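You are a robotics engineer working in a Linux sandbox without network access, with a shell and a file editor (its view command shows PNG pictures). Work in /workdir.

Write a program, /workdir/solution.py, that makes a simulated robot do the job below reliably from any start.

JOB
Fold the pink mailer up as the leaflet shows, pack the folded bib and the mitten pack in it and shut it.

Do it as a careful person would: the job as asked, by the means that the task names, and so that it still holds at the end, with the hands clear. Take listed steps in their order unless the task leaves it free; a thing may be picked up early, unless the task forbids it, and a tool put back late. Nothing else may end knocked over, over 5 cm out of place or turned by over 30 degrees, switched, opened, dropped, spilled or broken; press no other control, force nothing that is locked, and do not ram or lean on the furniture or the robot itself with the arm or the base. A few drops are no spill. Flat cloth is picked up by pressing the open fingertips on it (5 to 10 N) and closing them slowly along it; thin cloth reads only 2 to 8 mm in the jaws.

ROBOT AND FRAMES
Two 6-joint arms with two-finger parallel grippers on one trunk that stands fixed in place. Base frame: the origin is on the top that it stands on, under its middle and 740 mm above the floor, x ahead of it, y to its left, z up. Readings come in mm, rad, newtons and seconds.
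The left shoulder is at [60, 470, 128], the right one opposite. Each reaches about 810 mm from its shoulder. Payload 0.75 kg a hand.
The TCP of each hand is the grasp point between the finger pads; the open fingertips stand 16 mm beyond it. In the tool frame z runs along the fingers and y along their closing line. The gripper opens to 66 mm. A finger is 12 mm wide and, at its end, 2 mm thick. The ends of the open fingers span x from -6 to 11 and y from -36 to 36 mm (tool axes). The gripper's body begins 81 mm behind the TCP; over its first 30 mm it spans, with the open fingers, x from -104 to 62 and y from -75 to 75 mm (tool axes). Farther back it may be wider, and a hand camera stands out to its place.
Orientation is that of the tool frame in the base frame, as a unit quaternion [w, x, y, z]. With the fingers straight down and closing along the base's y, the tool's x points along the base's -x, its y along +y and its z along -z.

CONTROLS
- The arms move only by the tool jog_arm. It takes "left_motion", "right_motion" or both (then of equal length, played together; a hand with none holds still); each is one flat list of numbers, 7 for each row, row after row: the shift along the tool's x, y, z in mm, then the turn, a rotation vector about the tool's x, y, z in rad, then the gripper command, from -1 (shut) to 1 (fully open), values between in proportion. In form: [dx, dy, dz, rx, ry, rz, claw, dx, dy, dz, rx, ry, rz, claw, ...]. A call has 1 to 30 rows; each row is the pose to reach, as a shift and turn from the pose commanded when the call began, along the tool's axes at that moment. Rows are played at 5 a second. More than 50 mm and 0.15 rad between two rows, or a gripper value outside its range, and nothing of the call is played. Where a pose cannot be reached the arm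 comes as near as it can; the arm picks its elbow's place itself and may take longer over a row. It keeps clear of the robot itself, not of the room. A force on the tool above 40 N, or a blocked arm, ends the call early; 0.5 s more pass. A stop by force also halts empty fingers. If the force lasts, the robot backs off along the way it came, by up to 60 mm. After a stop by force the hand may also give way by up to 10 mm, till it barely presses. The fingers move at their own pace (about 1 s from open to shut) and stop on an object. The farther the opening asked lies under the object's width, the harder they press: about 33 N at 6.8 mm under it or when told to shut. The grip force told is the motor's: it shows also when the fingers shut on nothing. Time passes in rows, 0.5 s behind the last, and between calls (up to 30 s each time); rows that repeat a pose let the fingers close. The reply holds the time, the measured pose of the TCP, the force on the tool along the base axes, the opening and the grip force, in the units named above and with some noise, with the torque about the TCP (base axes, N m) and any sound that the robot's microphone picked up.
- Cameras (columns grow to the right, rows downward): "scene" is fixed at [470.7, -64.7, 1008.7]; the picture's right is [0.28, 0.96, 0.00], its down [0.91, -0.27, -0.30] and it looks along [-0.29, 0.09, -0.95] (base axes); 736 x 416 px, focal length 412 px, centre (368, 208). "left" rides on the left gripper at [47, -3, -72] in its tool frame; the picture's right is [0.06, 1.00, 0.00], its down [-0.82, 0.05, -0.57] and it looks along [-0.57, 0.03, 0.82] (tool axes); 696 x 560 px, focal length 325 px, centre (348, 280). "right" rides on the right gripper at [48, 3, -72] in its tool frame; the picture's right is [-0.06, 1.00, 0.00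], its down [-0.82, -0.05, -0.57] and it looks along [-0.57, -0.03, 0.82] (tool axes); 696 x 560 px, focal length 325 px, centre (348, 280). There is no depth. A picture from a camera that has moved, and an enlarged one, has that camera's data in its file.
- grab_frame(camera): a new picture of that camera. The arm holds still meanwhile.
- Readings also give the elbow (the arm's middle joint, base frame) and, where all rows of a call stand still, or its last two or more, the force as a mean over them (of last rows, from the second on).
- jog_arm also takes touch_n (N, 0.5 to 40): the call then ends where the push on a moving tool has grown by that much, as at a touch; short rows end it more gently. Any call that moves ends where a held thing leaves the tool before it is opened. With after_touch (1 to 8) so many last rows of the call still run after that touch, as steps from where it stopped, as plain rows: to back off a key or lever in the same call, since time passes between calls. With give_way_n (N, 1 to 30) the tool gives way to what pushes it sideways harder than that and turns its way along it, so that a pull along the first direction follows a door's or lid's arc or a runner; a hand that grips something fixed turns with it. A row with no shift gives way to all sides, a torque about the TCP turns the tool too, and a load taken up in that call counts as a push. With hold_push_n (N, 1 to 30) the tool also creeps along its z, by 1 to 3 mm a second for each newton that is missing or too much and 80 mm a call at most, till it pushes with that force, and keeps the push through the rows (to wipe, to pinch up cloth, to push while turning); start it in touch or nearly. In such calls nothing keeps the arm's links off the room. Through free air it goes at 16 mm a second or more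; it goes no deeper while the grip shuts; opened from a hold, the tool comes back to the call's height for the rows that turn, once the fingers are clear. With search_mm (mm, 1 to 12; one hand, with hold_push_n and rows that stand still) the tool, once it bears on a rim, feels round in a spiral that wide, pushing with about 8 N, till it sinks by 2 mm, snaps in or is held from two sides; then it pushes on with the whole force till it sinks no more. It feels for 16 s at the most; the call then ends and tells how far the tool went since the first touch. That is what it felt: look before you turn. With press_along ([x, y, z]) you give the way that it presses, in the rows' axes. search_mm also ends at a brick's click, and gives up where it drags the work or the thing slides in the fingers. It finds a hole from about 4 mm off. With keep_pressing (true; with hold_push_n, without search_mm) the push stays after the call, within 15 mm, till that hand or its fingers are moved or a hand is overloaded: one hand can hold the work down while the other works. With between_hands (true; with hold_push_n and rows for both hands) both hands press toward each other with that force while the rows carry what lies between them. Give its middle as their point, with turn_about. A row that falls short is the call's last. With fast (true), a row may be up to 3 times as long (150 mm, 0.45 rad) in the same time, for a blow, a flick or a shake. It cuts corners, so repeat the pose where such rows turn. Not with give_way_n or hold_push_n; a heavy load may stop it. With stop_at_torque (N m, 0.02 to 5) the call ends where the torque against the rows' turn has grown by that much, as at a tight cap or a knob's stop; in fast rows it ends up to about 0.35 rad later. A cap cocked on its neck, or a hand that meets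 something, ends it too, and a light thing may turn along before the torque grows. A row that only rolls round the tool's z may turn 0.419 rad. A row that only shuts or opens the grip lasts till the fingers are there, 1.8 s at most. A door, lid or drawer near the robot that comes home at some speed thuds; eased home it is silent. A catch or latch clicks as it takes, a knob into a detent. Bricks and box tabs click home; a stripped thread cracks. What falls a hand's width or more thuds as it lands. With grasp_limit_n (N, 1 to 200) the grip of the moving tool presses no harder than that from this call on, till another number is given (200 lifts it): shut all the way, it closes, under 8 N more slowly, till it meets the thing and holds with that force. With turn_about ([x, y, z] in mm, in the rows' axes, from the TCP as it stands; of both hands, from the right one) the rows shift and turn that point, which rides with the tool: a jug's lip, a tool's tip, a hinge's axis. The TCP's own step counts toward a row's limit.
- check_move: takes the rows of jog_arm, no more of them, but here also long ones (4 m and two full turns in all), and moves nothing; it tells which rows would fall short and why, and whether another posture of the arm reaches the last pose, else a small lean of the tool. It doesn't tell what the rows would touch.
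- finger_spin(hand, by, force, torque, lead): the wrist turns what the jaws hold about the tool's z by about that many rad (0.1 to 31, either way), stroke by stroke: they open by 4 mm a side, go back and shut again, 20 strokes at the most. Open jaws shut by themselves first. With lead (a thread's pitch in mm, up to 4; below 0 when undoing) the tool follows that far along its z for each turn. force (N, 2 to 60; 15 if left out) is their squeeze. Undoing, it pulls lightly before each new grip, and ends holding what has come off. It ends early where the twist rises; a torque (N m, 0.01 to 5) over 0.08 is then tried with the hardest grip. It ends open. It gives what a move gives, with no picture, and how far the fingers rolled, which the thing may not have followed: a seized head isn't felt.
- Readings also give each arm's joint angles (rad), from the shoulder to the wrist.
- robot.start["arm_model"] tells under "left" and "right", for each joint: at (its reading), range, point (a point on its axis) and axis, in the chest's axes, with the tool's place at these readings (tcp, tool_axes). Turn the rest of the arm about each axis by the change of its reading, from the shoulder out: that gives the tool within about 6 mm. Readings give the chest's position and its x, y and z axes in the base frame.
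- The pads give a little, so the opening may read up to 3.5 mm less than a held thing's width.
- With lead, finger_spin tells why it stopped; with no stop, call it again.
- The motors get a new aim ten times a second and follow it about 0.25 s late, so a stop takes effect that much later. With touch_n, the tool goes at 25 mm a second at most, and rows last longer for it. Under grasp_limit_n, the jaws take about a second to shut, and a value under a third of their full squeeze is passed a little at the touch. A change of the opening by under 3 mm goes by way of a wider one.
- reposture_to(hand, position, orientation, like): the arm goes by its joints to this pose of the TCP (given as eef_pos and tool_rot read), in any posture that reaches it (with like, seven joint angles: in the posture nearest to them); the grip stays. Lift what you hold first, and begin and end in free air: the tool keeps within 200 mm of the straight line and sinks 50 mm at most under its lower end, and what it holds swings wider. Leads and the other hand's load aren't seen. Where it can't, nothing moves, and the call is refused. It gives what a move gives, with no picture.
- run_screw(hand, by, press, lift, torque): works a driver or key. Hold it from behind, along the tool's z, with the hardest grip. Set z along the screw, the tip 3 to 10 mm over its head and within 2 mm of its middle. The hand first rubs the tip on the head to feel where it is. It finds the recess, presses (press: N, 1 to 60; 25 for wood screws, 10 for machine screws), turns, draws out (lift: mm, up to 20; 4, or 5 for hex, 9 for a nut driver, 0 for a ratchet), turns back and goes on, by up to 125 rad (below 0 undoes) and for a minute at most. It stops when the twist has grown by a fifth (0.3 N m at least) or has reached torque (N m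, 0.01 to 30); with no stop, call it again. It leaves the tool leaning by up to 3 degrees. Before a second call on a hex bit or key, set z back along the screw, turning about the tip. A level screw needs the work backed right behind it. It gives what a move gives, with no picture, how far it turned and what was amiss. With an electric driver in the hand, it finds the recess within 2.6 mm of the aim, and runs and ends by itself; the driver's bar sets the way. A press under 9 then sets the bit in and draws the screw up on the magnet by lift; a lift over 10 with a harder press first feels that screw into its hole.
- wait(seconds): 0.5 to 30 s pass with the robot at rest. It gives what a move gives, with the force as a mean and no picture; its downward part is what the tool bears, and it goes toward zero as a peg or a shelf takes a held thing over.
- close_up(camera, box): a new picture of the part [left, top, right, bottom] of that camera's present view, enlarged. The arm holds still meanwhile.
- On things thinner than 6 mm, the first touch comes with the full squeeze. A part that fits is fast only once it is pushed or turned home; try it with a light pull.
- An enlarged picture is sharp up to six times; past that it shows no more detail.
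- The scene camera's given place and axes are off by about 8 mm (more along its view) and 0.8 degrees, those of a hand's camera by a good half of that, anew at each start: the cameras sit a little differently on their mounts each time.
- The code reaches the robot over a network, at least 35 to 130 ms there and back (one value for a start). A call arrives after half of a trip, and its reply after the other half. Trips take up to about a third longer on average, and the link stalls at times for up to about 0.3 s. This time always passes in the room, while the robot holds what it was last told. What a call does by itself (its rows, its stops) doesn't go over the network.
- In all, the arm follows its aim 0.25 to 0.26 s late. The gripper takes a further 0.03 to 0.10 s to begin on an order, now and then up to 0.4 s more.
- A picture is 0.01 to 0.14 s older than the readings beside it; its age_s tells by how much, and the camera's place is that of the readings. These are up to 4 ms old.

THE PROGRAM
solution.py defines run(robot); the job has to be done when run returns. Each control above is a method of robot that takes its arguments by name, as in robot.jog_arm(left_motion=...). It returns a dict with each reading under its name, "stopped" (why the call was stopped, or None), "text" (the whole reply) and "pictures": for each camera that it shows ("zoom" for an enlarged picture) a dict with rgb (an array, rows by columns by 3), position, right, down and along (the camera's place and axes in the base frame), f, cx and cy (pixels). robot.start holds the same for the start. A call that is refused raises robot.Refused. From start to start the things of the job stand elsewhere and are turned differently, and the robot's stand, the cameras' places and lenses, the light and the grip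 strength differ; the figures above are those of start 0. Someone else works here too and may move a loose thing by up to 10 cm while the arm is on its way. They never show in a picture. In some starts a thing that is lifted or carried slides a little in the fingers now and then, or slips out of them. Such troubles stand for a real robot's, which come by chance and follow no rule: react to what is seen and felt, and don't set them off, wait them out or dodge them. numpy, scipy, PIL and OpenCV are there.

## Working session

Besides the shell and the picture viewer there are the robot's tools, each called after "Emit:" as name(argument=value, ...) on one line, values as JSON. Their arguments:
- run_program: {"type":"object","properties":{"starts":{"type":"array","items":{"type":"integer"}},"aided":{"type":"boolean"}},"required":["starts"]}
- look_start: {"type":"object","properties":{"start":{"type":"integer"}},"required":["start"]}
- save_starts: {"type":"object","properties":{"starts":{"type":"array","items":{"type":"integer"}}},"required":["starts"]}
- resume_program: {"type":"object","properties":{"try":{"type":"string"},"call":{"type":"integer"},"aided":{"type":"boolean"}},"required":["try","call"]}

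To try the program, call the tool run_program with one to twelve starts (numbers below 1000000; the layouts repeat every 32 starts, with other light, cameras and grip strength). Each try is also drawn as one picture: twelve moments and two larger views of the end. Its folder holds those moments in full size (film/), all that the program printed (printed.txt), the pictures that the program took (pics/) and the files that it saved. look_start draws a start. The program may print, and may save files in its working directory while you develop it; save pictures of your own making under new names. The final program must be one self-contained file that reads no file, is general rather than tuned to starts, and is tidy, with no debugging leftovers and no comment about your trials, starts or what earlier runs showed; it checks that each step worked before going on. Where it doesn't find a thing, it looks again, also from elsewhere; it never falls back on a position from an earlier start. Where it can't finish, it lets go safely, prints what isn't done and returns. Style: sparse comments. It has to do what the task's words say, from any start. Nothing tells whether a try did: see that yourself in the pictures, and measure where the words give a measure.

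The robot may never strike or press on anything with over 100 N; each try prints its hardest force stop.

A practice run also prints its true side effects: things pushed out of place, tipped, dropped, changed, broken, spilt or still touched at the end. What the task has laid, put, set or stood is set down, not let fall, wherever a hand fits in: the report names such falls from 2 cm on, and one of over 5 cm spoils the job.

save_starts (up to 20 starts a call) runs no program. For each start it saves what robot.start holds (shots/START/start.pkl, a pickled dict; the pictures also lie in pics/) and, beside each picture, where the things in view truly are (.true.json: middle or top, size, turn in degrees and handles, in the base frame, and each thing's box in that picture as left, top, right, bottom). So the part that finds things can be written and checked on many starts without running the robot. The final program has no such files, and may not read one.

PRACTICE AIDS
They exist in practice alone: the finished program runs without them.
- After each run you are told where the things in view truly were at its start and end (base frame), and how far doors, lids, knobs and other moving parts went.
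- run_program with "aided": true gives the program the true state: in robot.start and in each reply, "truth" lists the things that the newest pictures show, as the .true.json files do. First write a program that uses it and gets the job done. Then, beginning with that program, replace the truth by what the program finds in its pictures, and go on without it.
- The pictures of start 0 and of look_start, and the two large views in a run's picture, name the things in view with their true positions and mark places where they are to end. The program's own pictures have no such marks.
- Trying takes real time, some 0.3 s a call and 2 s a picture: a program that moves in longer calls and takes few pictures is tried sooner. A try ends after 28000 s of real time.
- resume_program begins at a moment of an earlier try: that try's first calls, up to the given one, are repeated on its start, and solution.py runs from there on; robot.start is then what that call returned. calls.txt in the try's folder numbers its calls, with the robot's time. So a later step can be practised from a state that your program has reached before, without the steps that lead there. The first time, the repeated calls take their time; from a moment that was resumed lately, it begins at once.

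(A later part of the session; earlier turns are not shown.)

Emit:
run_program(starts=[712,713,714,715,716,717,718,719,720,721,722,723])

```text
start 712: the program ran to its end; ended at 1019 s after 434 calls; force stops 0; side effects: none; picture: runs/083_start712/film.png
truly, at the start (base frame, mm): pink mailer middle [162.0, 25.0, 2.0], turned 81.0 degrees; folded bib middle [71.0, -303.0, 9.0], turned 121.0 degrees; pink mailer inside top [158.0, 26.0, 3.0], turned 81.0 degrees; mitten pack middle [79.0, 314.0, 9.0], turned -100.0 degrees; pink mailer left front ear middle [229.0, -95.0, 2.0], turned to -0.0 degrees (shut 90.0, open 0.0); pink mailer right front ear middle [261.0, 120.0, 2.0], turned to -0.0 degrees (shut 90.0, open 0.0); pink mailer front wall middle [246.0, 12.0, 2.0], turned to 0.0 degrees (shut 90.0, open 0.0); pink mailer right wall top middle [185.0, 178.0, 2.0], turned to 0.0 degrees (shut 90.0, open 0.0); pink mailer right outer wall middle [180.0, 144.0, 2.0], turned to -0.0 degrees (shut 90.0, open 0.0); pink mailer right inner wall middle [190.0, 212.0, 2.0], turned to 0.0 degrees (shut 90.0, open 0.0); pink mailer left outer wall middle [144.0, -94.0, 2.0], turned to -0.0 degrees (shut 90.0, open 0.0); pink mailer left wall top middle [139.0, -128.0, 2.0], turned to 0.0 degrees (shut 90.0, open 0.0); pink mailer left inner wall middle [134.0, -162.0, 2.0], turned to 0.0 degrees (shut 90.0, open 0.0); pink mailer right back ear middle [95.0, 145.0, 2.0], turned to 0.0 degrees (shut 90.0, open 0.0); pink mailer left back ear middle [62.0, -70.0, 2.0], turned to 0.0 degrees (shut 90.0, open 0.0); pink mailer back wall middle [77.0, 38.0, 2.0], turned to -0.0 degrees (shut 90.0, open 0.0)
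truly, at the end (base frame, mm): pink mailer middle [229.0, 27.0, 2.0], turned 97.0 degrees; folded bib middle [218.0, 25.0, 12.0], turned 96.0 degrees; pink mailer inside top [225.0, 27.0, 3.0], turned 97.0 degrees; mitten pack middle [218.0, 28.0, 29.0], turned -83.0 degrees; pink mailer right wall top middle [218.0, 112.0, 65.0], turned to 85.8 degrees (shut 90.0, open 0.0); pink mailer right front ear middle [249.0, 116.0, 32.0], turned to 89.5 degrees (shut 90.0, open 0.0); pink mailer right outer wall middle [218.0, 115.0, 33.0], turned to 89.6 degrees (shut 90.0, open 0.0); pink mailer right inner wall middle [219.0, 108.0, 34.0], turned to 93.5 degrees (shut 90.0, open 0.0); pink mailer right lid wing middle [218.0, 102.0, 39.0], turned to 94.5 degrees (shut 90.0, open 0.0); pink mailer left wall top middle [240.0, -57.0, 65.0], turned to 83.6 degrees (shut 90.0, open 0.0); pink mailer left outer wall middle [240.0, -61.0, 33.0], turned to 89.6 degrees (shut 90.0, open 0.0); pink mailer left front ear middle [270.0, -53.0, 32.0], turned to 89.5 degrees (shut 90.0, open 0.0); pink mailer left inner wall middle [239.0, -53.0, 34.0], turned to 95.7 degrees (shut 90.0, open 0.0); pink mailer left back ear middle [210.0, -61.0, 31.0], turned to 89.5 degrees (shut 90.0, open 0.0); pink mailer left lid wing middle [238.0, -48.0, 39.0], turned to 93.3 degrees (shut 90.0, open 0.0); pink mailer lid middle [229.0, 27.0, 62.0], turned to 91.3 degrees (shut 90.0, open 0.0)
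truly, parts that move: pink mailer left front ear turns from 90 (shut) to 0 (open) degrees: -0 at the start, -29.8 to 160.2 on the way, 89.5 at the end; pink mailer right front ear turns from 90 (shut) to 0 (open) degrees: -0 at the start, -24.4 to 159.6 on the way, 89.5 at the end; pink mailer front wall turns from 90 (shut) to 0 (open) degrees: 0 at the start, 0 to 147.2 on the way, 89.1 at the end; pink mailer right wall top turns from 90 (shut) to 0 (open) degrees: 0 at the start, 0 to 85.9 on the way, 85.8 at the end; pink mailer right outer wall turns from 90 (shut) to 0 (open) degrees: -0 at the start, -0 to 90.4 on the way, 89.6 at the end; pink mailer right inner wall turns from 90 (shut) to 0 (open) degrees: 0 at the start, -0.1 to 102.4 on the way, 93.5 at the end; pink mailer left outer wall turns from 90 (shut) to 0 (open) degrees: -0 at the start, -0 to 90.4 on the way, 89.6 at the end; pink mailer left wall top turns from 90 (shut) to 0 (open) degrees: 0 at the start, 0 to 83.8 on the way, 83.6 at the end
The mailer is packed and shut.

start 713: the program ran to its end; ended at 1067 s after 440 calls; force stops 0; side effects: none; picture: runs/083_start713/film.png
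truly, at the start (base frame, mm): pink mailer middle [191.0, -3.0, 2.0], turned 114.0 degrees; folded bib middle [156.0, -333.0, 9.0], turned -127.0 degrees; pink mailer inside top [188.0, -5.0, 3.0], turned 114.0 degrees; mitten pack middle [178.0, 308.0, 9.0], turned 115.0 degrees; pink mailer front wall middle [269.0, 31.0, 2.0], turned to 0.0 degrees (shut 90.0, open 0.0); pink mailer right front ear middle [225.0, 130.0, 2.0], turned to -0.0 degrees (shut 90.0, open 0.0); pink mailer left inner wall middle [267.0, -176.0, 2.0], turned to 0.0 degrees (shut 90.0, open 0.0); pink mailer left wall top middle [253.0, -145.0, 2.0], turned to 0.0 degrees (shut 90.0, open 0.0); pink mailer left front ear middle [312.0, -69.0, 2.0], turned to -0.0 degrees (shut 90.0, open 0.0); pink mailer left outer wall middle [239.0, -113.0, 2.0], turned to -0.0 degrees (shut 90.0, open 0.0); pink mailer right outer wall middle [143.0, 107.0, 2.0], turned to -0.0 degrees (shut 90.0, open 0.0); pink mailer left back ear middle [158.0, -136.0, 2.0], turned to 0.0 degrees (shut 90.0, open 0.0); pink mailer right wall top middle [129.0, 139.0, 2.0], turned to 0.0 degrees (shut 90.0, open 0.0); pink mailer right inner wall middle [115.0, 170.0, 2.0], turned to 0.0 degrees (shut 90.0, open 0.0); pink mailer back wall middle [113.0, -37.0, 2.0], turned to -0.0 degrees (shut 90.0, open 0.0); pink mailer left lid wing middle [76.0, -163.0, 2.0], turned to 0.0 degrees (shut 90.0, open 0.0)
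truly, at the end (base frame, mm): pink mailer middle [229.0, 20.0, 2.0], turned 96.0 degrees; folded bib middle [221.0, 15.0, 12.0], turned -85.0 degrees; pink mailer inside top [225.0, 20.0, 3.0], turned 96.0 degrees; mitten pack middle [220.0, 18.0, 29.0], turned 96.0 degrees; pink mailer right wall top middle [220.0, 105.0, 65.0], turned to 88.3 degrees (shut 90.0, open 0.0); pink mailer right front ear middle [250.0, 108.0, 32.0], turned to 89.9 degrees (shut 90.0, open 0.0); pink mailer right outer wall middle [219.0, 108.0, 33.0], turned to 89.6 degrees (shut 90.0, open 0.0); pink mailer right inner wall middle [220.0, 101.0, 34.0], turned to 91.1 degrees (shut 90.0, open 0.0); pink mailer right lid wing middle [220.0, 94.0, 39.0], turned to 95.4 degrees (shut 90.0, open 0.0); pink mailer left wall top middle [239.0, -64.0, 65.0], turned to 82.4 degrees (shut 90.0, open 0.0); pink mailer left outer wall middle [239.0, -68.0, 33.0], turned to 89.6 degrees (shut 90.0, open 0.0); pink mailer left inner wall middle [238.0, -61.0, 34.0], turned to 96.9 degrees (shut 90.0, open 0.0); pink mailer left back ear middle [209.0, -68.0, 31.0], turned to 89.5 degrees (shut 90.0, open 0.0); pink mailer left lid wing middle [236.0, -55.0, 39.0], turned to 92.3 degrees (shut 90.0, open 0.0); pink mailer lid middle [229.0, 20.0, 62.0], turned to 91.3 degrees (shut 90.0, open 0.0); pink mailer front wall middle [283.0, 26.0, 33.0], turned to 89.1 degrees (shut 90.0, open 0.0)
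truly, parts that move: pink mailer front wall turns from 90 (shut) to 0 (open) degrees: 0 at the start, 0 to 147.2 on the way, 89.1 at the end; pink mailer right front ear turns from 90 (shut) to 0 (open) degrees: -0 at the start, -30.1 to 160.9 on the way, 89.9 at the end; pink mailer left inner wall turns from 90 (shut) to 0 (open) degrees: 0 at the start, -0.1 to 109.3 on the way, 96.9 at the end; pink mailer left wall top turns from 90 (shut) to 0 (open) degrees: 0 at the start, 0 to 82.6 on the way, 82.4 at the end; pink mailer left front ear turns from 90 (shut) to 0 (open) degrees: -0 at the start, -24.5 to 161.2 on the way, 89.5 at the end; pink mailer left outer wall turns from 90 (shut) to 0 (open) degrees: -0 at the start, -0 to 90.5 on the way, 89.6 at the end; pink mailer right outer wall turns from 90 (shut) to 0 (open) degrees: -0 at the start, -0 to 90.5 on the way, 89.6 at the end; pink mailer left back ear turns from 90 (shut) to 0 (open) degrees: 0 at the start, -29.6 to 159.9 on the way, 89.5 at the end
The mailer is packed and shut.

start 714: the program ran to its end; ended at 1060 s after 443 calls; force stops 0; side effects: none; picture: runs/083_start714/film.png
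truly, at the start (base frame, mm): pink mailer middle [240.0, -73.0, 2.0], turned 95.0 degrees; folded bib middle [122.0, -329.0, 9.0], turned 80.0 degrees; pink mailer inside top [236.0, -73.0, 3.0], turned 95.0 degrees; mitten pack middle [44.0, 333.0, 9.0], turned -168.0 degrees; pink mailer right front ear middle [313.0, 43.0, 2.0], turned to -0.0 degrees (shut 90.0, open 0.0); pink mailer front wall middle [324.0, -65.0, 2.0], turned to 0.0 degrees (shut 90.0, open 0.0); pink mailer right outer wall middle [228.0, 47.0, 2.0], turned to -0.0 degrees (shut 90.0, open 0.0); pink mailer right wall top middle [225.0, 81.0, 2.0], turned to 0.0 degrees (shut 90.0, open 0.0); pink mailer left front ear middle [334.0, -173.0, 2.0], turned to -0.0 degrees (shut 90.0, open 0.0); pink mailer right inner wall middle [222.0, 115.0, 2.0], turned to 0.0 degrees (shut 90.0, open 0.0); pink mailer left inner wall middle [257.0, -261.0, 2.0], turned to 0.0 degrees (shut 90.0, open 0.0); pink mailer left wall top middle [254.0, -227.0, 2.0], turned to 0.0 degrees (shut 90.0, open 0.0); pink mailer left outer wall middle [251.0, -192.0, 2.0], turned to -0.0 degrees (shut 90.0, open 0.0); pink mailer right back ear middle [146.0, 27.0, 2.0], turned to 0.0 degrees (shut 90.0, open 0.0); pink mailer back wall middle [154.0, -81.0, 2.0], turned to -0.0 degrees (shut 90.0, open 0.0); pink mailer left back ear middle [166.0, -189.0, 2.0], turned to 0.0 degrees (shut 90.0, open 0.0)
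truly, at the end (base frame, mm): pink mailer middle [237.0, 25.0, 2.0], turned 98.0 degrees; folded bib middle [229.0, 20.0, 12.0], turned 98.0 degrees; pink mailer inside top [233.0, 25.0, 3.0], turned 98.0 degrees; mitten pack middle [229.0, 25.0, 29.0], turned -80.0 degrees; pink mailer right wall top middle [224.0, 110.0, 65.0], turned to 86.8 degrees (shut 90.0, open 0.0); pink mailer right front ear middle [255.0, 114.0, 32.0], turned to 89.5 degrees (shut 90.0, open 0.0); pink mailer right outer wall middle [224.0, 113.0, 33.0], turned to 89.6 degrees (shut 90.0, open 0.0); pink mailer right inner wall middle [225.0, 106.0, 34.0], turned to 92.6 degrees (shut 90.0, open 0.0); pink mailer right lid wing middle [225.0, 100.0, 39.0], turned to 93.4 degrees (shut 90.0, open 0.0); pink mailer left wall top middle [249.0, -59.0, 65.0], turned to 83.3 degrees (shut 90.0, open 0.0); pink mailer left outer wall middle [250.0, -62.0, 33.0], turned to 89.6 degrees (shut 90.0, open 0.0); pink mailer left front ear middle [279.0, -54.0, 32.0], turned to 89.5 degrees (shut 90.0, open 0.0); pink mailer left back ear middle [220.0, -63.0, 31.0], turned to 89.5 degrees (shut 90.0, open 0.0); pink mailer left inner wall middle [249.0, -55.0, 34.0], turned to 96.0 degrees (shut 90.0, open 0.0); pink mailer left lid wing middle [247.0, -49.0, 39.0], turned to 94.7 degrees (shut 90.0, open 0.0); pink mailer lid middle [236.0, 25.0, 62.0], turned to 91.3 degrees (shut 90.0, open 0.0)
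truly, parts that move: pink mailer right front ear turns from 90 (shut) to 0 (open) degrees: -0 at the start, -24.5 to 161.8 on the way, 89.5 at the end; pink mailer front wall turns from 90 (shut) to 0 (open) degrees: 0 at the start, 0 to 147.2 on the way, 89.1 at the end; pink mailer right outer wall turns from 90 (shut) to 0 (open) degrees: -0 at the start, -0 to 90.5 on the way, 89.6 at the end; pink mailer right wall top turns from 90 (shut) to 0 (open) degrees: 0 at the start, 0 to 87.4 on the way, 86.8 at the end; pink mailer left front ear turns from 90 (shut) to 0 (open) degrees: -0 at the start, -29.9 to 159 on the way, 89.5 at the end; pink mailer right inner wall turns from 90 (shut) to 0 (open) degrees: 0 at the start, -0.1 to 109.7 on the way, 92.6 at the end; pink mailer left inner wall turns from 90 (shut) to 0 (open) degrees: 0 at the start, 0 to 109.6 on the way, 96 at the end; pink mailer left wall top turns from 90 (shut) to 0 (open) degrees: 0 at the start, 0 to 83.6 on the way, 83.3 at the end
The mailer is packed and shut.

start 715: the program ran to its end; ended at 1033 s after 430 calls; force stops 0; side effects: none; picture: runs/083_start715/film.png
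truly, at the start (base frame, mm): pink mailer middle [176.0, -59.0, 2.0], turned 114.0 degrees; folded bib middle [170.0, -341.0, 9.0], turned -89.0 degrees; pink mailer inside top [172.0, -61.0, 3.0], turned 114.0 degrees; mitten pack middle [227.0, 347.0, 9.0], turned 75.0 degrees; pink mailer left inner wall middle [252.0, -232.0, 2.0], turned to 0.0 degrees (shut 90.0, open 0.0); pink mailer left front ear middle [296.0, -125.0, 2.0], turned to -0.0 degrees (shut 90.0, open 0.0); pink mailer front wall middle [254.0, -25.0, 2.0], turned to 0.0 degrees (shut 90.0, open 0.0); pink mailer left wall top middle [238.0, -201.0, 2.0], turned to 0.0 degrees (shut 90.0, open 0.0); pink mailer right front ear middle [209.0, 74.0, 2.0], turned to -0.0 degrees (shut 90.0, open 0.0); pink mailer left outer wall middle [224.0, -169.0, 2.0], turned to -0.0 degrees (shut 90.0, open 0.0); pink mailer left back ear middle [142.0, -193.0, 2.0], turned to 0.0 degrees (shut 90.0, open 0.0); pink mailer right outer wall middle [127.0, 51.0, 2.0], turned to -0.0 degrees (shut 90.0, open 0.0); pink mailer right wall top middle [113.0, 83.0, 2.0], turned to 0.0 degrees (shut 90.0, open 0.0); pink mailer right inner wall middle [99.0, 114.0, 2.0], turned to 0.0 degrees (shut 90.0, open 0.0); pink mailer back wall middle [97.0, -94.0, 2.0], turned to -0.0 degrees (shut 90.0, open 0.0); pink mailer right back ear middle [55.0, 7.0, 2.0], turned to 0.0 degrees (shut 90.0, open 0.0)
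truly, at the end (base frame, mm): pink mailer middle [240.0, 26.0, 2.0], turned 97.0 degrees; folded bib middle [230.0, 22.0, 12.0], turned -84.0 degrees; pink mailer inside top [236.0, 26.0, 3.0], turned 97.0 degrees; mitten pack middle [230.0, 28.0, 29.0], turned 98.0 degrees; pink mailer right wall top middle [229.0, 111.0, 65.0], turned to 84.5 degrees (shut 90.0, open 0.0); pink mailer right front ear middle [260.0, 115.0, 32.0], turned to 89.5 degrees (shut 90.0, open 0.0); pink mailer right outer wall middle [229.0, 114.0, 33.0], turned to 89.6 degrees (shut 90.0, open 0.0); pink mailer right inner wall middle [230.0, 107.0, 34.0], turned to 94.8 degrees (shut 90.0, open 0.0); pink mailer right lid wing middle [230.0, 101.0, 39.0], turned to 94.4 degrees (shut 90.0, open 0.0); pink mailer left wall top middle [250.0, -58.0, 65.0], turned to 83.7 degrees (shut 90.0, open 0.0); pink mailer left outer wall middle [250.0, -61.0, 33.0], turned to 89.6 degrees (shut 90.0, open 0.0); pink mailer left front ear middle [280.0, -54.0, 32.0], turned to 89.5 degrees (shut 90.0, open 0.0); pink mailer left inner wall middle [249.0, -54.0, 34.0], turned to 95.6 degrees (shut 90.0, open 0.0); pink mailer left back ear middle [220.0, -62.0, 31.0], turned to 89.5 degrees (shut 90.0, open 0.0); pink mailer left lid wing middle [247.0, -48.0, 39.0], turned to 94.0 degrees (shut 90.0, open 0.0); pink mailer lid middle [239.0, 26.0, 62.0], turned to 91.3 degrees (shut 90.0, open 0.0)
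truly, parts that move: pink mailer left inner wall turns from 90 (shut) to 0 (open) degrees: 0 at the start, -0.1 to 104.9 on the way, 95.6 at the end; pink mailer left front ear turns from 90 (shut) to 0 (open) degrees: -0 at the start, -17.9 to 159.3 on the way, 89.5 at the end; pink mailer front wall turns from 90 (shut) to 0 (open) degrees: 0 at the start, 0 to 144.7 on the way, 89.1 at the end; pink mailer left wall top turns from 90 (shut) to 0 (open) degrees: 0 at the start, -0.1 to 84 on the way, 83.7 at the end; pink mailer right front ear turns from 90 (shut) to 0 (open) degrees: -0 at the start, -26.1 to 157.7 on the way, 89.5 at the end; pink mailer left outer wall turns from 90 (shut) to 0 (open) degrees: -0 at the start, -0 to 90.5 on the way, 89.6 at the end; pink mailer left back ear turns from 90 (shut) to 0 (open) degrees: 0 at the start, -27.8 to 160.6 on the way, 89.5 at the end; pink mailer right outer wall turns from 90 (shut) to 0 (open) degrees: -0 at the start, -0 to 90.5 on the way, 89.6 at the end
The mailer is packed and shut.

start 716: the program ran to its end; ended at 1049 s after 436 calls; force stops 0; side effects: none; picture: runs/083_start716/film.png
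truly, at the start (base frame, mm): pink mailer middle [159.0, -60.0, 2.0], turned 93.0 degrees; folded bib middle [27.0, -299.0, 9.0], turned -50.0 degrees; pink mailer inside top [155.0, -60.0, 3.0], turned 93.0 degrees; mitten pack middle [84.0, 269.0, 9.0], turned 18.0 degrees; pink mailer right front ear middle [237.0, 53.0, 2.0], turned to -0.0 degrees (shut 90.0, open 0.0); pink mailer front wall middle [244.0, -56.0, 2.0], turned to 0.0 degrees (shut 90.0, open 0.0); pink mailer right outer wall middle [153.0, 60.0, 2.0], turned to -0.0 degrees (shut 90.0, open 0.0); pink mailer right wall top middle [151.0, 95.0, 2.0], turned to 0.0 degrees (shut 90.0, open 0.0); pink mailer left front ear middle [249.0, -164.0, 2.0], turned to -0.0 degrees (shut 90.0, open 0.0); pink mailer right inner wall middle [149.0, 129.0, 2.0], turned to 0.0 degrees (shut 90.0, open 0.0); pink mailer left outer wall middle [166.0, -180.0, 2.0], turned to -0.0 degrees (shut 90.0, open 0.0); pink mailer right back ear middle [69.0, 44.0, 2.0], turned to 0.0 degrees (shut 90.0, open 0.0); pink mailer back wall middle [74.0, -65.0, 2.0], turned to -0.0 degrees (shut 90.0, open 0.0); pink mailer left wall top middle [168.0, -215.0, 2.0], turned to 0.0 degrees (shut 90.0, open 0.0); pink mailer left inner wall middle [169.0, -249.0, 2.0], turned to 0.0 degrees (shut 90.0, open 0.0); pink mailer left back ear middle [81.0, -173.0, 2.0], turned to 0.0 degrees (shut 90.0, open 0.0)
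truly, at the end (base frame, mm): pink mailer middle [235.0, 23.0, 2.0], turned 97.0 degrees; folded bib middle [224.0, 23.0, 12.0], turned -83.0 degrees; pink mailer inside top [231.0, 23.0, 3.0], turned 97.0 degrees; mitten pack middle [223.0, 26.0, 29.0], turned 97.0 degrees; pink mailer right wall top middle [225.0, 108.0, 65.0], turned to 85.2 degrees (shut 90.0, open 0.0); pink mailer right front ear middle [255.0, 111.0, 32.0], turned to 89.5 degrees (shut 90.0, open 0.0); pink mailer right outer wall middle [225.0, 111.0, 33.0], turned to 89.6 degrees (shut 90.0, open 0.0); pink mailer right inner wall middle [225.0, 104.0, 34.0], turned to 94.1 degrees (shut 90.0, open 0.0); pink mailer right lid wing middle [225.0, 98.0, 39.0], turned to 93.1 degrees (shut 90.0, open 0.0); pink mailer left wall top middle [245.0, -61.0, 65.0], turned to 82.5 degrees (shut 90.0, open 0.0); pink mailer left outer wall middle [245.0, -65.0, 33.0], turned to 89.6 degrees (shut 90.0, open 0.0); pink mailer left front ear middle [275.0, -58.0, 32.0], turned to 89.5 degrees (shut 90.0, open 0.0); pink mailer left inner wall middle [245.0, -58.0, 34.0], turned to 96.8 degrees (shut 90.0, open 0.0); pink mailer left back ear middle [216.0, -65.0, 31.0], turned to 89.5 degrees (shut 90.0, open 0.0); pink mailer left lid wing middle [243.0, -53.0, 39.0], turned to 91.9 degrees (shut 90.0, open 0.0); pink mailer lid middle [235.0, 23.0, 62.0], turned to 91.3 degrees (shut 90.0, open 0.0)
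truly, parts that move: pink mailer right front ear turns from 90 (shut) to 0 (open) degrees: -0 at the start, -24.6 to 159.7 on the way, 89.5 at the end; pink mailer front wall turns from 90 (shut) to 0 (open) degrees: 0 at the start, 0 to 147.2 on the way, 89.1 at the end; pink mailer right outer wall turns from 90 (shut) to 0 (open) degrees: -0 at the start, -0 to 90.5 on the way, 89.6 at the end; pink mailer right wall top turns from 90 (shut) to 0 (open) degrees: 0 at the start, -0.1 to 85.4 on the way, 85.2 at the end; pink mailer left front ear turns from 90 (shut) to 0 (open) degrees: -0 at the start, -30.3 to 159.2 on the way, 89.5 at the end; pink mailer right inner wall turns from 90 (shut) to 0 (open) degrees: 0 at the start, -0.1 to 106.6 on the way, 94.1 at the end; pink mailer left outer wall turns from 90 (shut) to 0 (open) degrees: -0 at the start, -0 to 90.4 on the way, 89.6 at the end; pink mailer right back ear turns from 90 (shut) to 0 (open) degrees: 0 at the start, -31.2 to 160 on the way, 89.5 at the end
The mailer is packed and shut.

start 717: the program ran to its end; ended at 1020 s after 429 calls; force stops 0; side effects: none; picture: runs/083_start717/film.png
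truly, at the start (base frame, mm): pink mailer middle [187.0, 24.0, 2.0], turned 64.0 degrees; folded bib middle [302.0, -236.0, 9.0], turned -102.0 degrees; pink mailer inside top [184.0, 26.0, 3.0], turned 64.0 degrees; mitten pack middle [198.0, 307.0, 9.0], turned 75.0 degrees; pink mailer front wall middle [264.0, -13.0, 2.0], turned to 0.0 degrees (shut 90.0, open 0.0); pink mailer left front ear middle [215.0, -111.0, 2.0], turned to -0.0 degrees (shut 90.0, open 0.0); pink mailer right inner wall middle [270.0, 194.0, 2.0], turned to 0.0 degrees (shut 90.0, open 0.0); pink mailer right wall top middle [255.0, 163.0, 2.0], turned to 0.0 degrees (shut 90.0, open 0.0); pink mailer right outer wall middle [240.0, 132.0, 2.0], turned to -0.0 degrees (shut 90.0, open 0.0); pink mailer right front ear middle [310.0, 85.0, 2.0], turned to -0.0 degrees (shut 90.0, open 0.0); pink mailer right back ear middle [159.0, 159.0, 2.0], turned to 0.0 degrees (shut 90.0, open 0.0); pink mailer left outer wall middle [135.0, -84.0, 2.0], turned to -0.0 degrees (shut 90.0, open 0.0); pink mailer left wall top middle [119.0, -115.0, 2.0], turned to 0.0 degrees (shut 90.0, open 0.0); pink mailer left inner wall middle [104.0, -146.0, 2.0], turned to 0.0 degrees (shut 90.0, open 0.0); pink mailer right lid wing middle [78.0, 188.0, 2.0], turned to 0.0 degrees (shut 90.0, open 0.0); pink mailer back wall middle [110.0, 62.0, 2.0], turned to -0.0 degrees (shut 90.0, open 0.0)
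truly, at the end (base frame, mm): pink mailer middle [237.0, 22.0, 2.0], turned 97.0 degrees; folded bib middle [228.0, 15.0, 12.0], turned -84.0 degrees; pink mailer inside top [233.0, 21.0, 3.0], turned 97.0 degrees; mitten pack middle [225.0, 19.0, 29.0], turned 97.0 degrees; pink mailer right wall top middle [226.0, 106.0, 65.0], turned to 86.3 degrees (shut 90.0, open 0.0); pink mailer right front ear middle [257.0, 110.0, 32.0], turned to 89.5 degrees (shut 90.0, open 0.0); pink mailer right outer wall middle [226.0, 109.0, 33.0], turned to 89.6 degrees (shut 90.0, open 0.0); pink mailer right inner wall middle [227.0, 102.0, 34.0], turned to 93.0 degrees (shut 90.0, open 0.0); pink mailer right lid wing middle [226.0, 96.0, 39.0], turned to 94.3 degrees (shut 90.0, open 0.0); pink mailer left wall top middle [247.0, -63.0, 65.0], turned to 83.3 degrees (shut 90.0, open 0.0); pink mailer left outer wall middle [248.0, -66.0, 33.0], turned to 89.6 degrees (shut 90.0, open 0.0); pink mailer left front ear middle [278.0, -59.0, 32.0], turned to 89.5 degrees (shut 90.0, open 0.0); pink mailer left inner wall middle [247.0, -59.0, 34.0], turned to 96.0 degrees (shut 90.0, open 0.0); pink mailer left back ear middle [218.0, -66.0, 31.0], turned to 89.5 degrees (shut 90.0, open 0.0); pink mailer left lid wing middle [245.0, -53.0, 39.0], turned to 93.8 degrees (shut 90.0, open 0.0); pink mailer lid middle [236.0, 22.0, 62.0], turned to 91.3 degrees (shut 90.0, open 0.0)
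truly, parts that move: pink mailer front wall turns from 90 (shut) to 0 (open) degrees: 0 at the start, -0.1 to 144.8 on the way, 89.1 at the end; pink mailer left front ear turns from 90 (shut) to 0 (open) degrees: -0 at the start, -25.9 to 158 on the way, 89.5 at the end; pink mailer right inner wall turns from 90 (shut) to 0 (open) degrees: 0 at the start, 0 to 110 on the way, 93 at the end; pink mailer right wall top turns from 90 (shut) to 0 (open) degrees: 0 at the start, 0 to 86.5 on the way, 86.3 at the end; pink mailer right outer wall turns from 90 (shut) to 0 (open) degrees: -0 at the start, -0.1 to 90.5 on the way, 89.6 at the end; pink mailer right front ear turns from 90 (shut) to 0 (open) degrees: -0 at the start, -18.1 to 160.5 on the way, 89.5 at the end; pink mailer right back ear turns from 90 (shut) to 0 (open) degrees: 0 at the start, -27.8 to 161.4 on the way, 89.5 at the end; pink mailer left outer wall turns from 90 (shut) to 0 (open) degrees: -0 at the start, -0 to 90.5 on the way, 89.6 at the end
The mailer is packed and shut.

start 718: the program ran to its end; ended at 1172 s after 496 calls; force stops 2, the hardest at 40 N; side effects: none; picture: runs/083_start718/film.png
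truly, at the start (base frame, mm): pink mailer middle [150.0, 59.0, 2.0], turned 117.0 degrees; folded bib middle [194.0, -278.0, 9.0], turned 87.0 degrees; pink mailer inside top [146.0, 57.0, 3.0], turned 117.0 degrees; mitten pack middle [163.0, 290.0, 9.0], turned -37.0 degrees; pink mailer left front ear middle [274.0, -1.0, 2.0], turned to -0.0 degrees (shut 90.0, open 0.0); pink mailer left inner wall middle [234.0, -110.0, 2.0], turned to 0.0 degrees (shut 90.0, open 0.0); pink mailer left wall top middle [219.0, -79.0, 2.0], turned to 0.0 degrees (shut 90.0, open 0.0); pink mailer left outer wall middle [203.0, -48.0, 2.0], turned to -0.0 degrees (shut 90.0, open 0.0); pink mailer front wall middle [226.0, 97.0, 2.0], turned to 0.0 degrees (shut 90.0, open 0.0); pink mailer left back ear middle [123.0, -76.0, 2.0], turned to 0.0 degrees (shut 90.0, open 0.0); pink mailer right front ear middle [176.0, 194.0, 2.0], turned to -0.0 degrees (shut 90.0, open 0.0); pink mailer back wall middle [73.0, 21.0, 2.0], turned to -0.0 degrees (shut 90.0, open 0.0); pink mailer left lid wing middle [43.0, -106.0, 2.0], turned to 0.0 degrees (shut 90.0, open 0.0); pink mailer right outer wall middle [96.0, 166.0, 2.0], turned to -0.0 degrees (shut 90.0, open 0.0); pink mailer right wall top middle [81.0, 198.0, 2.0], turned to 0.0 degrees (shut 90.0, open 0.0); pink mailer right inner wall middle [65.0, 228.0, 2.0], turned to 0.0 degrees (shut 90.0, open 0.0)
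truly, at the end (base frame, mm): pink mailer middle [232.0, 19.0, 2.0], turned 97.0 degrees; folded bib middle [222.0, 14.0, 12.0], turned 96.0 degrees; pink mailer inside top [228.0, 18.0, 3.0], turned 97.0 degrees; mitten pack middle [223.0, 20.0, 29.0], turned -84.0 degrees; pink mailer right wall top middle [222.0, 103.0, 65.0], turned to 85.4 degrees (shut 90.0, open 0.0); pink mailer right front ear middle [252.0, 107.0, 32.0], turned to 89.5 degrees (shut 90.0, open 0.0); pink mailer right outer wall middle [221.0, 107.0, 33.0], turned to 89.6 degrees (shut 90.0, open 0.0); pink mailer right inner wall middle [222.0, 99.0, 34.0], turned to 93.9 degrees (shut 90.0, open 0.0); pink mailer right lid wing middle [222.0, 93.0, 39.0], turned to 93.7 degrees (shut 90.0, open 0.0); pink mailer left wall top middle [242.0, -66.0, 65.0], turned to 83.1 degrees (shut 90.0, open 0.0); pink mailer left outer wall middle [243.0, -69.0, 33.0], turned to 89.6 degrees (shut 90.0, open 0.0); pink mailer left front ear middle [273.0, -62.0, 32.0], turned to 89.5 degrees (shut 90.0, open 0.0); pink mailer left inner wall middle [242.0, -62.0, 34.0], turned to 96.2 degrees (shut 90.0, open 0.0); pink mailer left back ear middle [213.0, -69.0, 31.0], turned to 89.5 degrees (shut 90.0, open 0.0); pink mailer left lid wing middle [240.0, -57.0, 39.0], turned to 92.2 degrees (shut 90.0, open 0.0); pink mailer lid middle [232.0, 19.0, 62.0], turned to 91.3 degrees (shut 90.0, open 0.0)
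truly, parts that move: pink mailer left front ear turns from 90 (shut) to 0 (open) degrees: -0 at the start, -24.6 to 160.9 on the way, 89.5 at the end; pink mailer left inner wall turns from 90 (shut) to 0 (open) degrees: 0 at the start, -0.2 to 108.6 on the way, 96.2 at the end; pink mailer left wall top turns from 90 (shut) to 0 (open) degrees: 0 at the start, -0.2 to 83.4 on the way, 83.1 at the end; pink mailer left outer wall turns from 90 (shut) to 0 (open) degrees: -0 at the start, -0 to 90.5 on the way, 89.6 at the end; pink mailer front wall turns from 90 (shut) to 0 (open) degrees: 0 at the start, 0 to 147.2 on the way, 89.1 at the end; pink mailer left back ear turns from 90 (shut) to 0 (open) degrees: 0 at the start, -32 to 161.4 on the way, 89.5 at the end; pink mailer right front ear turns from 90 (shut) to 0 (open) degrees: -0 at the start, -30.3 to 159.7 on the way, 89.5 at the end; pink mailer back wall turns from 90 (shut) to 0 (open) degrees: -0 at the start, -1.8 to 149.1 on the way, 91.2 at the end
raise the front wall: a hand met something
raise the front wall: a hand met something
The mailer is packed and shut.

start 719: the program ran to its end; ended at 1073 s after 445 calls; force stops 0; side effects: none; picture: runs/083_start719/film.png
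truly, at the start (base frame, mm): pink mailer middle [172.0, 69.0, 2.0], turned 121.0 degrees; folded bib middle [103.0, -304.0, 9.0], turned -60.0 degrees; mitten pack middle [287.0, 310.0, 9.0], turned -11.0 degrees; pink mailer left inner wall middle [270.0, -94.0, 2.0], turned to 0.0 degrees (shut 90.0, open 0.0); pink mailer left wall top middle [252.0, -64.0, 2.0], turned to 0.0 degrees (shut 90.0, open 0.0); pink mailer left front ear middle [300.0, 18.0, 2.0], turned to -0.0 degrees (shut 90.0, open 0.0); pink mailer left outer wall middle [234.0, -34.0, 2.0], turned to -0.0 degrees (shut 90.0, open 0.0); pink mailer left back ear middle [156.0, -68.0, 2.0], turned to 0.0 degrees (shut 90.0, open 0.0); pink mailer front wall middle [245.0, 112.0, 2.0], turned to 0.0 degrees (shut 90.0, open 0.0); pink mailer right front ear middle [189.0, 205.0, 2.0], turned to -0.0 degrees (shut 90.0, open 0.0); pink mailer left lid wing middle [78.0, -105.0, 2.0], turned to 0.0 degrees (shut 90.0, open 0.0); pink mailer back wall middle [99.0, 25.0, 2.0], turned to -0.0 degrees (shut 90.0, open 0.0); pink mailer right outer wall middle [111.0, 172.0, 2.0], turned to -0.0 degrees (shut 90.0, open 0.0); pink mailer right inner wall middle [75.0, 231.0, 2.0], turned to 0.0 degrees (shut 90.0, open 0.0); pink mailer lid middle [27.0, -19.0, 2.0], turned to -0.0 degrees (shut 90.0, open 0.0); pink mailer right back ear middle [44.0, 119.0, 2.0], turned to 0.0 degrees (shut 90.0, open 0.0)
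truly, at the end (base frame, mm): pink mailer middle [230.0, 22.0, 2.0], turned 96.0 degrees; folded bib middle [220.0, 17.0, 12.0], turned -84.0 degrees; pink mailer inside top [226.0, 22.0, 3.0], turned 96.0 degrees; mitten pack middle [218.0, 20.0, 29.0], turned -83.0 degrees; pink mailer right wall top middle [221.0, 107.0, 65.0], turned to 85.3 degrees (shut 90.0, open 0.0); pink mailer right front ear middle [251.0, 110.0, 32.0], turned to 89.5 degrees (shut 90.0, open 0.0); pink mailer right outer wall middle [220.0, 110.0, 33.0], turned to 89.6 degrees (shut 90.0, open 0.0); pink mailer right inner wall middle [221.0, 103.0, 34.0], turned to 94.0 degrees (shut 90.0, open 0.0); pink mailer right lid wing middle [221.0, 98.0, 39.0], turned to 92.2 degrees (shut 90.0, open 0.0); pink mailer left wall top middle [240.0, -63.0, 65.0], turned to 83.1 degrees (shut 90.0, open 0.0); pink mailer left outer wall middle [240.0, -66.0, 33.0], turned to 89.6 degrees (shut 90.0, open 0.0); pink mailer left front ear middle [270.0, -59.0, 32.0], turned to 89.5 degrees (shut 90.0, open 0.0); pink mailer left inner wall middle [239.0, -59.0, 34.0], turned to 96.2 degrees (shut 90.0, open 0.0); pink mailer left back ear middle [210.0, -66.0, 31.0], turned to 89.5 degrees (shut 90.0, open 0.0); pink mailer left lid wing middle [238.0, -54.0, 39.0], turned to 90.4 degrees (shut 90.0, open 0.0); pink mailer lid middle [230.0, 22.0, 62.0], turned to 91.3 degrees (shut 90.0, open 0.0)
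truly, parts that move: pink mailer left inner wall turns from 90 (shut) to 0 (open) degrees: 0 at the start, -0.1 to 109.9 on the way, 96.2 at the end; pink mailer left wall top turns from 90 (shut) to 0 (open) degrees: 0 at the start, -0.1 to 83.3 on the way, 83.1 at the end; pink mailer left front ear turns from 90 (shut) to 0 (open) degrees: -0 at the start, -20.2 to 159.5 on the way, 89.5 at the end; pink mailer left outer wall turns from 90 (shut) to 0 (open) degrees: -0 at the start, -0 to 90.5 on the way, 89.6 at the end; pink mailer left back ear turns from 90 (shut) to 0 (open) degrees: 0 at the start, -30.7 to 160.7 on the way, 89.5 at the end; pink mailer front wall turns from 90 (shut) to 0 (open) degrees: 0 at the start, 0 to 145.6 on the way, 89.1 at the end; pink mailer right front ear turns from 90 (shut) to 0 (open) degrees: -0 at the start, -27.7 to 158.8 on the way, 89.5 at the end; pink mailer left lid wing turns from 90 (shut) to 0 (open) degrees: 0 at the start, 0 to 159.4 on the way, 90.4 at the end
The mailer is packed and shut.

start 720: the program ran to its end; ended at 1038 s after 430 calls; force stops 0; side effects: none; picture: runs/083_start720/film.png
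truly, at the start (base frame, mm): pink mailer middle [171.0, -91.0, 2.0], turned 75.0 degrees; folded bib middle [251.0, -381.0, 9.0], turned -84.0 degrees; pink mailer inside top [168.0, -90.0, 3.0], turned 75.0 degrees; mitten pack middle [306.0, 248.0, 9.0], turned -78.0 degrees; pink mailer right front ear middle [281.0, -8.0, 2.0], turned to -0.0 degrees (shut 90.0, open 0.0); pink mailer right outer wall middle [203.0, 25.0, 2.0], turned to -0.0 degrees (shut 90.0, open 0.0); pink mailer right wall top middle [212.0, 58.0, 2.0], turned to 0.0 degrees (shut 90.0, open 0.0); pink mailer right inner wall middle [221.0, 91.0, 2.0], turned to 0.0 degrees (shut 90.0, open 0.0); pink mailer front wall middle [254.0, -113.0, 2.0], turned to 0.0 degrees (shut 90.0, open 0.0); pink mailer right back ear middle [119.0, 36.0, 2.0], turned to 0.0 degrees (shut 90.0, open 0.0); pink mailer back wall middle [89.0, -69.0, 2.0], turned to -0.0 degrees (shut 90.0, open 0.0); pink mailer left front ear middle [224.0, -218.0, 2.0], turned to -0.0 degrees (shut 90.0, open 0.0); pink mailer right lid wing middle [34.0, 50.0, 2.0], turned to 0.0 degrees (shut 90.0, open 0.0); pink mailer left outer wall middle [140.0, -207.0, 2.0], turned to -0.0 degrees (shut 90.0, open 0.0); pink mailer left inner wall middle [122.0, -274.0, 2.0], turned to 0.0 degrees (shut 90.0, open 0.0); pink mailer left wall top middle [131.0, -241.0, 2.0], turned to 0.0 degrees (shut 90.0, open 0.0)
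truly, at the end (base frame, mm): pink mailer middle [233.0, 18.0, 2.0], turned 96.0 degrees; folded bib middle [225.0, 15.0, 12.0], turned -83.0 degrees; pink mailer inside top [229.0, 17.0, 3.0], turned 96.0 degrees; mitten pack middle [222.0, 18.0, 29.0], turned -83.0 degrees; pink mailer right wall top middle [224.0, 102.0, 65.0], turned to 82.8 degrees (shut 90.0, open 0.0); pink mailer right front ear middle [254.0, 106.0, 32.0], turned to 89.5 degrees (shut 90.0, open 0.0); pink mailer right outer wall middle [224.0, 106.0, 33.0], turned to 89.6 degrees (shut 90.0, open 0.0); pink mailer right inner wall middle [224.0, 99.0, 34.0], turned to 96.5 degrees (shut 90.0, open 0.0); pink mailer right lid wing middle [224.0, 93.0, 39.0], turned to 93.1 degrees (shut 90.0, open 0.0); pink mailer left wall top middle [243.0, -67.0, 65.0], turned to 83.4 degrees (shut 90.0, open 0.0); pink mailer left outer wall middle [243.0, -70.0, 33.0], turned to 89.6 degrees (shut 90.0, open 0.0); pink mailer left inner wall middle [242.0, -63.0, 34.0], turned to 95.9 degrees (shut 90.0, open 0.0); pink mailer left back ear middle [213.0, -70.0, 31.0], turned to 89.5 degrees (shut 90.0, open 0.0); pink mailer left lid wing middle [241.0, -57.0, 39.0], turned to 93.8 degrees (shut 90.0, open 0.0); pink mailer lid middle [233.0, 18.0, 62.0], turned to 91.3 degrees (shut 90.0, open 0.0); pink mailer front wall middle [287.0, 24.0, 33.0], turned to 89.1 degrees (shut 90.0, open 0.0)
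truly, parts that move: pink mailer right front ear turns from 90 (shut) to 0 (open) degrees: -0 at the start, -19.6 to 155.5 on the way, 89.5 at the end; pink mailer right outer wall turns from 90 (shut) to 0 (open) degrees: -0 at the start, -0 to 90.4 on the way, 89.6 at the end; pink mailer right wall top turns from 90 (shut) to 0 (open) degrees: 0 at the start, 0 to 83.3 on the way, 82.8 at the end; pink mailer right inner wall turns from 90 (shut) to 0 (open) degrees: 0 at the start, -0.1 to 109.3 on the way, 96.5 at the end; pink mailer front wall turns from 90 (shut) to 0 (open) degrees: 0 at the start, 0 to 145.4 on the way, 89.1 at the end; pink mailer right back ear turns from 90 (shut) to 0 (open) degrees: 0 at the start, -30.5 to 161.1 on the way, 89.5 at the end; pink mailer back wall turns from 90 (shut) to 0 (open) degrees: -0 at the start, -1.6 to 148.8 on the way, 91.2 at the end; pink mailer left front ear turns from 90 (shut) to 0 (open) degrees: -0 at the start, -27.8 to 161.3 on the way, 89.5 at the end
The mailer is packed and shut.

start 721: the program ran to its end; ended at 1014 s after 435 calls; force stops 0; side effects: none; picture: runs/083_start721/film.png
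truly, at the start (base frame, mm): pink mailer middle [217.0, 59.0, 2.0], turned 88.0 degrees; folded bib middle [209.0, -383.0, 9.0], turned 91.0 degrees; pink mailer inside top [213.0, 59.0, 3.0], turned 88.0 degrees; mitten pack middle [93.0, 306.0, 9.0], turned -24.0 degrees; pink mailer right front ear middle [305.0, 165.0, 2.0], turned to -0.0 degrees (shut 90.0, open 0.0); pink mailer right outer wall middle [221.0, 179.0, 2.0], turned to -0.0 degrees (shut 90.0, open 0.0); pink mailer front wall middle [302.0, 56.0, 2.0], turned to 0.0 degrees (shut 90.0, open 0.0); pink mailer right wall top middle [222.0, 214.0, 2.0], turned to 0.0 degrees (shut 90.0, open 0.0); pink mailer right inner wall middle [223.0, 248.0, 2.0], turned to 0.0 degrees (shut 90.0, open 0.0); pink mailer left wall top middle [211.0, -96.0, 2.0], turned to 0.0 degrees (shut 90.0, open 0.0); pink mailer left inner wall middle [210.0, -130.0, 2.0], turned to 0.0 degrees (shut 90.0, open 0.0); pink mailer left front ear middle [297.0, -52.0, 2.0], turned to -0.0 degrees (shut 90.0, open 0.0); pink mailer left outer wall middle [212.0, -61.0, 2.0], turned to -0.0 degrees (shut 90.0, open 0.0); pink mailer right back ear middle [136.0, 171.0, 2.0], turned to 0.0 degrees (shut 90.0, open 0.0); pink mailer left back ear middle [129.0, -46.0, 2.0], turned to 0.0 degrees (shut 90.0, open 0.0); pink mailer back wall middle [131.0, 62.0, 2.0], turned to -0.0 degrees (shut 90.0, open 0.0)
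truly, at the end (base frame, mm): pink mailer middle [235.0, 23.0, 2.0], turned 96.0 degrees; folded bib middle [226.0, 18.0, 12.0], turned 96.0 degrees; pink mailer inside top [231.0, 23.0, 3.0], turned 96.0 degrees; mitten pack middle [225.0, 22.0, 29.0], turned -84.0 degrees; pink mailer right wall top middle [225.0, 108.0, 65.0], turned to 85.6 degrees (shut 90.0, open 0.0); pink mailer right front ear middle [256.0, 111.0, 32.0], turned to 89.5 degrees (shut 90.0, open 0.0); pink mailer right outer wall middle [225.0, 111.0, 33.0], turned to 89.6 degrees (shut 90.0, open 0.0); pink mailer right inner wall middle [226.0, 104.0, 34.0], turned to 93.7 degrees (shut 90.0, open 0.0); pink mailer right lid wing middle [225.0, 98.0, 39.0], turned to 94.7 degrees (shut 90.0, open 0.0); pink mailer left wall top middle [244.0, -61.0, 65.0], turned to 83.7 degrees (shut 90.0, open 0.0); pink mailer left outer wall middle [244.0, -65.0, 33.0], turned to 89.6 degrees (shut 90.0, open 0.0); pink mailer left front ear middle [274.0, -58.0, 32.0], turned to 89.5 degrees (shut 90.0, open 0.0); pink mailer left inner wall middle [244.0, -58.0, 34.0], turned to 95.6 degrees (shut 90.0, open 0.0); pink mailer left back ear middle [215.0, -65.0, 31.0], turned to 89.5 degrees (shut 90.0, open 0.0); pink mailer left lid wing middle [242.0, -52.0, 39.0], turned to 93.6 degrees (shut 90.0, open 0.0); pink mailer lid middle [234.0, 23.0, 62.0], turned to 91.3 degrees (shut 90.0, open 0.0)
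truly, parts that move: pink mailer right front ear turns from 90 (shut) to 0 (open) degrees: -0 at the start, -28.8 to 160.8 on the way, 89.5 at the end; pink mailer right outer wall turns from 90 (shut) to 0 (open) degrees: -0 at the start, -0 to 90.5 on the way, 89.6 at the end; pink mailer front wall turns from 90 (shut) to 0 (open) degrees: 0 at the start, 0 to 146.8 on the way, 89.1 at the end; pink mailer right wall top turns from 90 (shut) to 0 (open) degrees: 0 at the start, 0 to 86.1 on the way, 85.6 at the end; pink mailer right inner wall turns from 90 (shut) to 0 (open) degrees: 0 at the start, -0.1 to 108.7 on the way, 93.7 at the end; pink mailer left wall top turns from 90 (shut) to 0 (open) degrees: 0 at the start, 0 to 83.9 on the way, 83.7 at the end; pink mailer left inner wall turns from 90 (shut) to 0 (open) degrees: 0 at the start, 0 to 108.5 on the way, 95.6 at the end; pink mailer left front ear turns from 90 (shut) to 0 (open) degrees: -0 at the start, -23.2 to 159 on the way, 89.5 at the end
The mailer is packed and shut.

start 722: the program ran to its end; ended at 1023 s after 430 calls; force stops 0; side effects: none; picture: runs/083_start722/film.png
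truly, at the start (base frame, mm): pink mailer middle [254.0, 45.0, 2.0], turned 73.0 degrees; folded bib middle [134.0, -291.0, 9.0], turned 36.0 degrees; pink mailer inside top [250.0, 47.0, 3.0], turned 73.0 degrees; mitten pack middle [251.0, 415.0, 9.0], turned 117.0 degrees; pink mailer left front ear middle [303.0, -83.0, 2.0], turned to -0.0 degrees (shut 90.0, open 0.0); pink mailer front wall middle [335.0, 21.0, 2.0], turned to 0.0 degrees (shut 90.0, open 0.0); pink mailer right inner wall middle [309.0, 226.0, 2.0], turned to 0.0 degrees (shut 90.0, open 0.0); pink mailer right wall top middle [299.0, 194.0, 2.0], turned to 0.0 degrees (shut 90.0, open 0.0); pink mailer right outer wall middle [289.0, 160.0, 2.0], turned to -0.0 degrees (shut 90.0, open 0.0); pink mailer right front ear middle [366.0, 125.0, 2.0], turned to -0.0 degrees (shut 90.0, open 0.0); pink mailer left outer wall middle [219.0, -69.0, 2.0], turned to -0.0 degrees (shut 90.0, open 0.0); pink mailer left wall top middle [209.0, -103.0, 2.0], turned to 0.0 degrees (shut 90.0, open 0.0); pink mailer right back ear middle [205.0, 174.0, 2.0], turned to 0.0 degrees (shut 90.0, open 0.0); pink mailer left inner wall middle [199.0, -135.0, 2.0], turned to 0.0 degrees (shut 90.0, open 0.0); pink mailer left back ear middle [142.0, -34.0, 2.0], turned to 0.0 degrees (shut 90.0, open 0.0); pink mailer back wall middle [172.0, 71.0, 2.0], turned to -0.0 degrees (shut 90.0, open 0.0)
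truly, at the end (base frame, mm): pink mailer middle [232.0, 22.0, 2.0], turned 97.0 degrees; folded bib middle [221.0, 18.0, 12.0], turned 97.0 degrees; pink mailer inside top [228.0, 22.0, 3.0], turned 97.0 degrees; mitten pack middle [222.0, 23.0, 29.0], turned 97.0 degrees; pink mailer right wall top middle [222.0, 107.0, 65.0], turned to 84.7 degrees (shut 90.0, open 0.0); pink mailer right front ear middle [252.0, 111.0, 32.0], turned to 89.5 degrees (shut 90.0, open 0.0); pink mailer right outer wall middle [221.0, 110.0, 33.0], turned to 89.6 degrees (shut 90.0, open 0.0); pink mailer right inner wall middle [222.0, 103.0, 34.0], turned to 94.6 degrees (shut 90.0, open 0.0); pink mailer right lid wing middle [222.0, 97.0, 39.0], turned to 94.4 degrees (shut 90.0, open 0.0); pink mailer left wall top middle [242.0, -62.0, 65.0], turned to 85.7 degrees (shut 90.0, open 0.0); pink mailer left outer wall middle [242.0, -66.0, 33.0], turned to 89.6 degrees (shut 90.0, open 0.0); pink mailer left front ear middle [272.0, -59.0, 32.0], turned to 89.5 degrees (shut 90.0, open 0.0); pink mailer left inner wall middle [241.0, -58.0, 34.0], turned to 93.6 degrees (shut 90.0, open 0.0); pink mailer left back ear middle [213.0, -66.0, 31.0], turned to 89.5 degrees (shut 90.0, open 0.0); pink mailer left lid wing middle [240.0, -53.0, 39.0], turned to 93.4 degrees (shut 90.0, open 0.0); pink mailer lid middle [232.0, 22.0, 62.0], turned to 91.3 degrees (shut 90.0, open 0.0)
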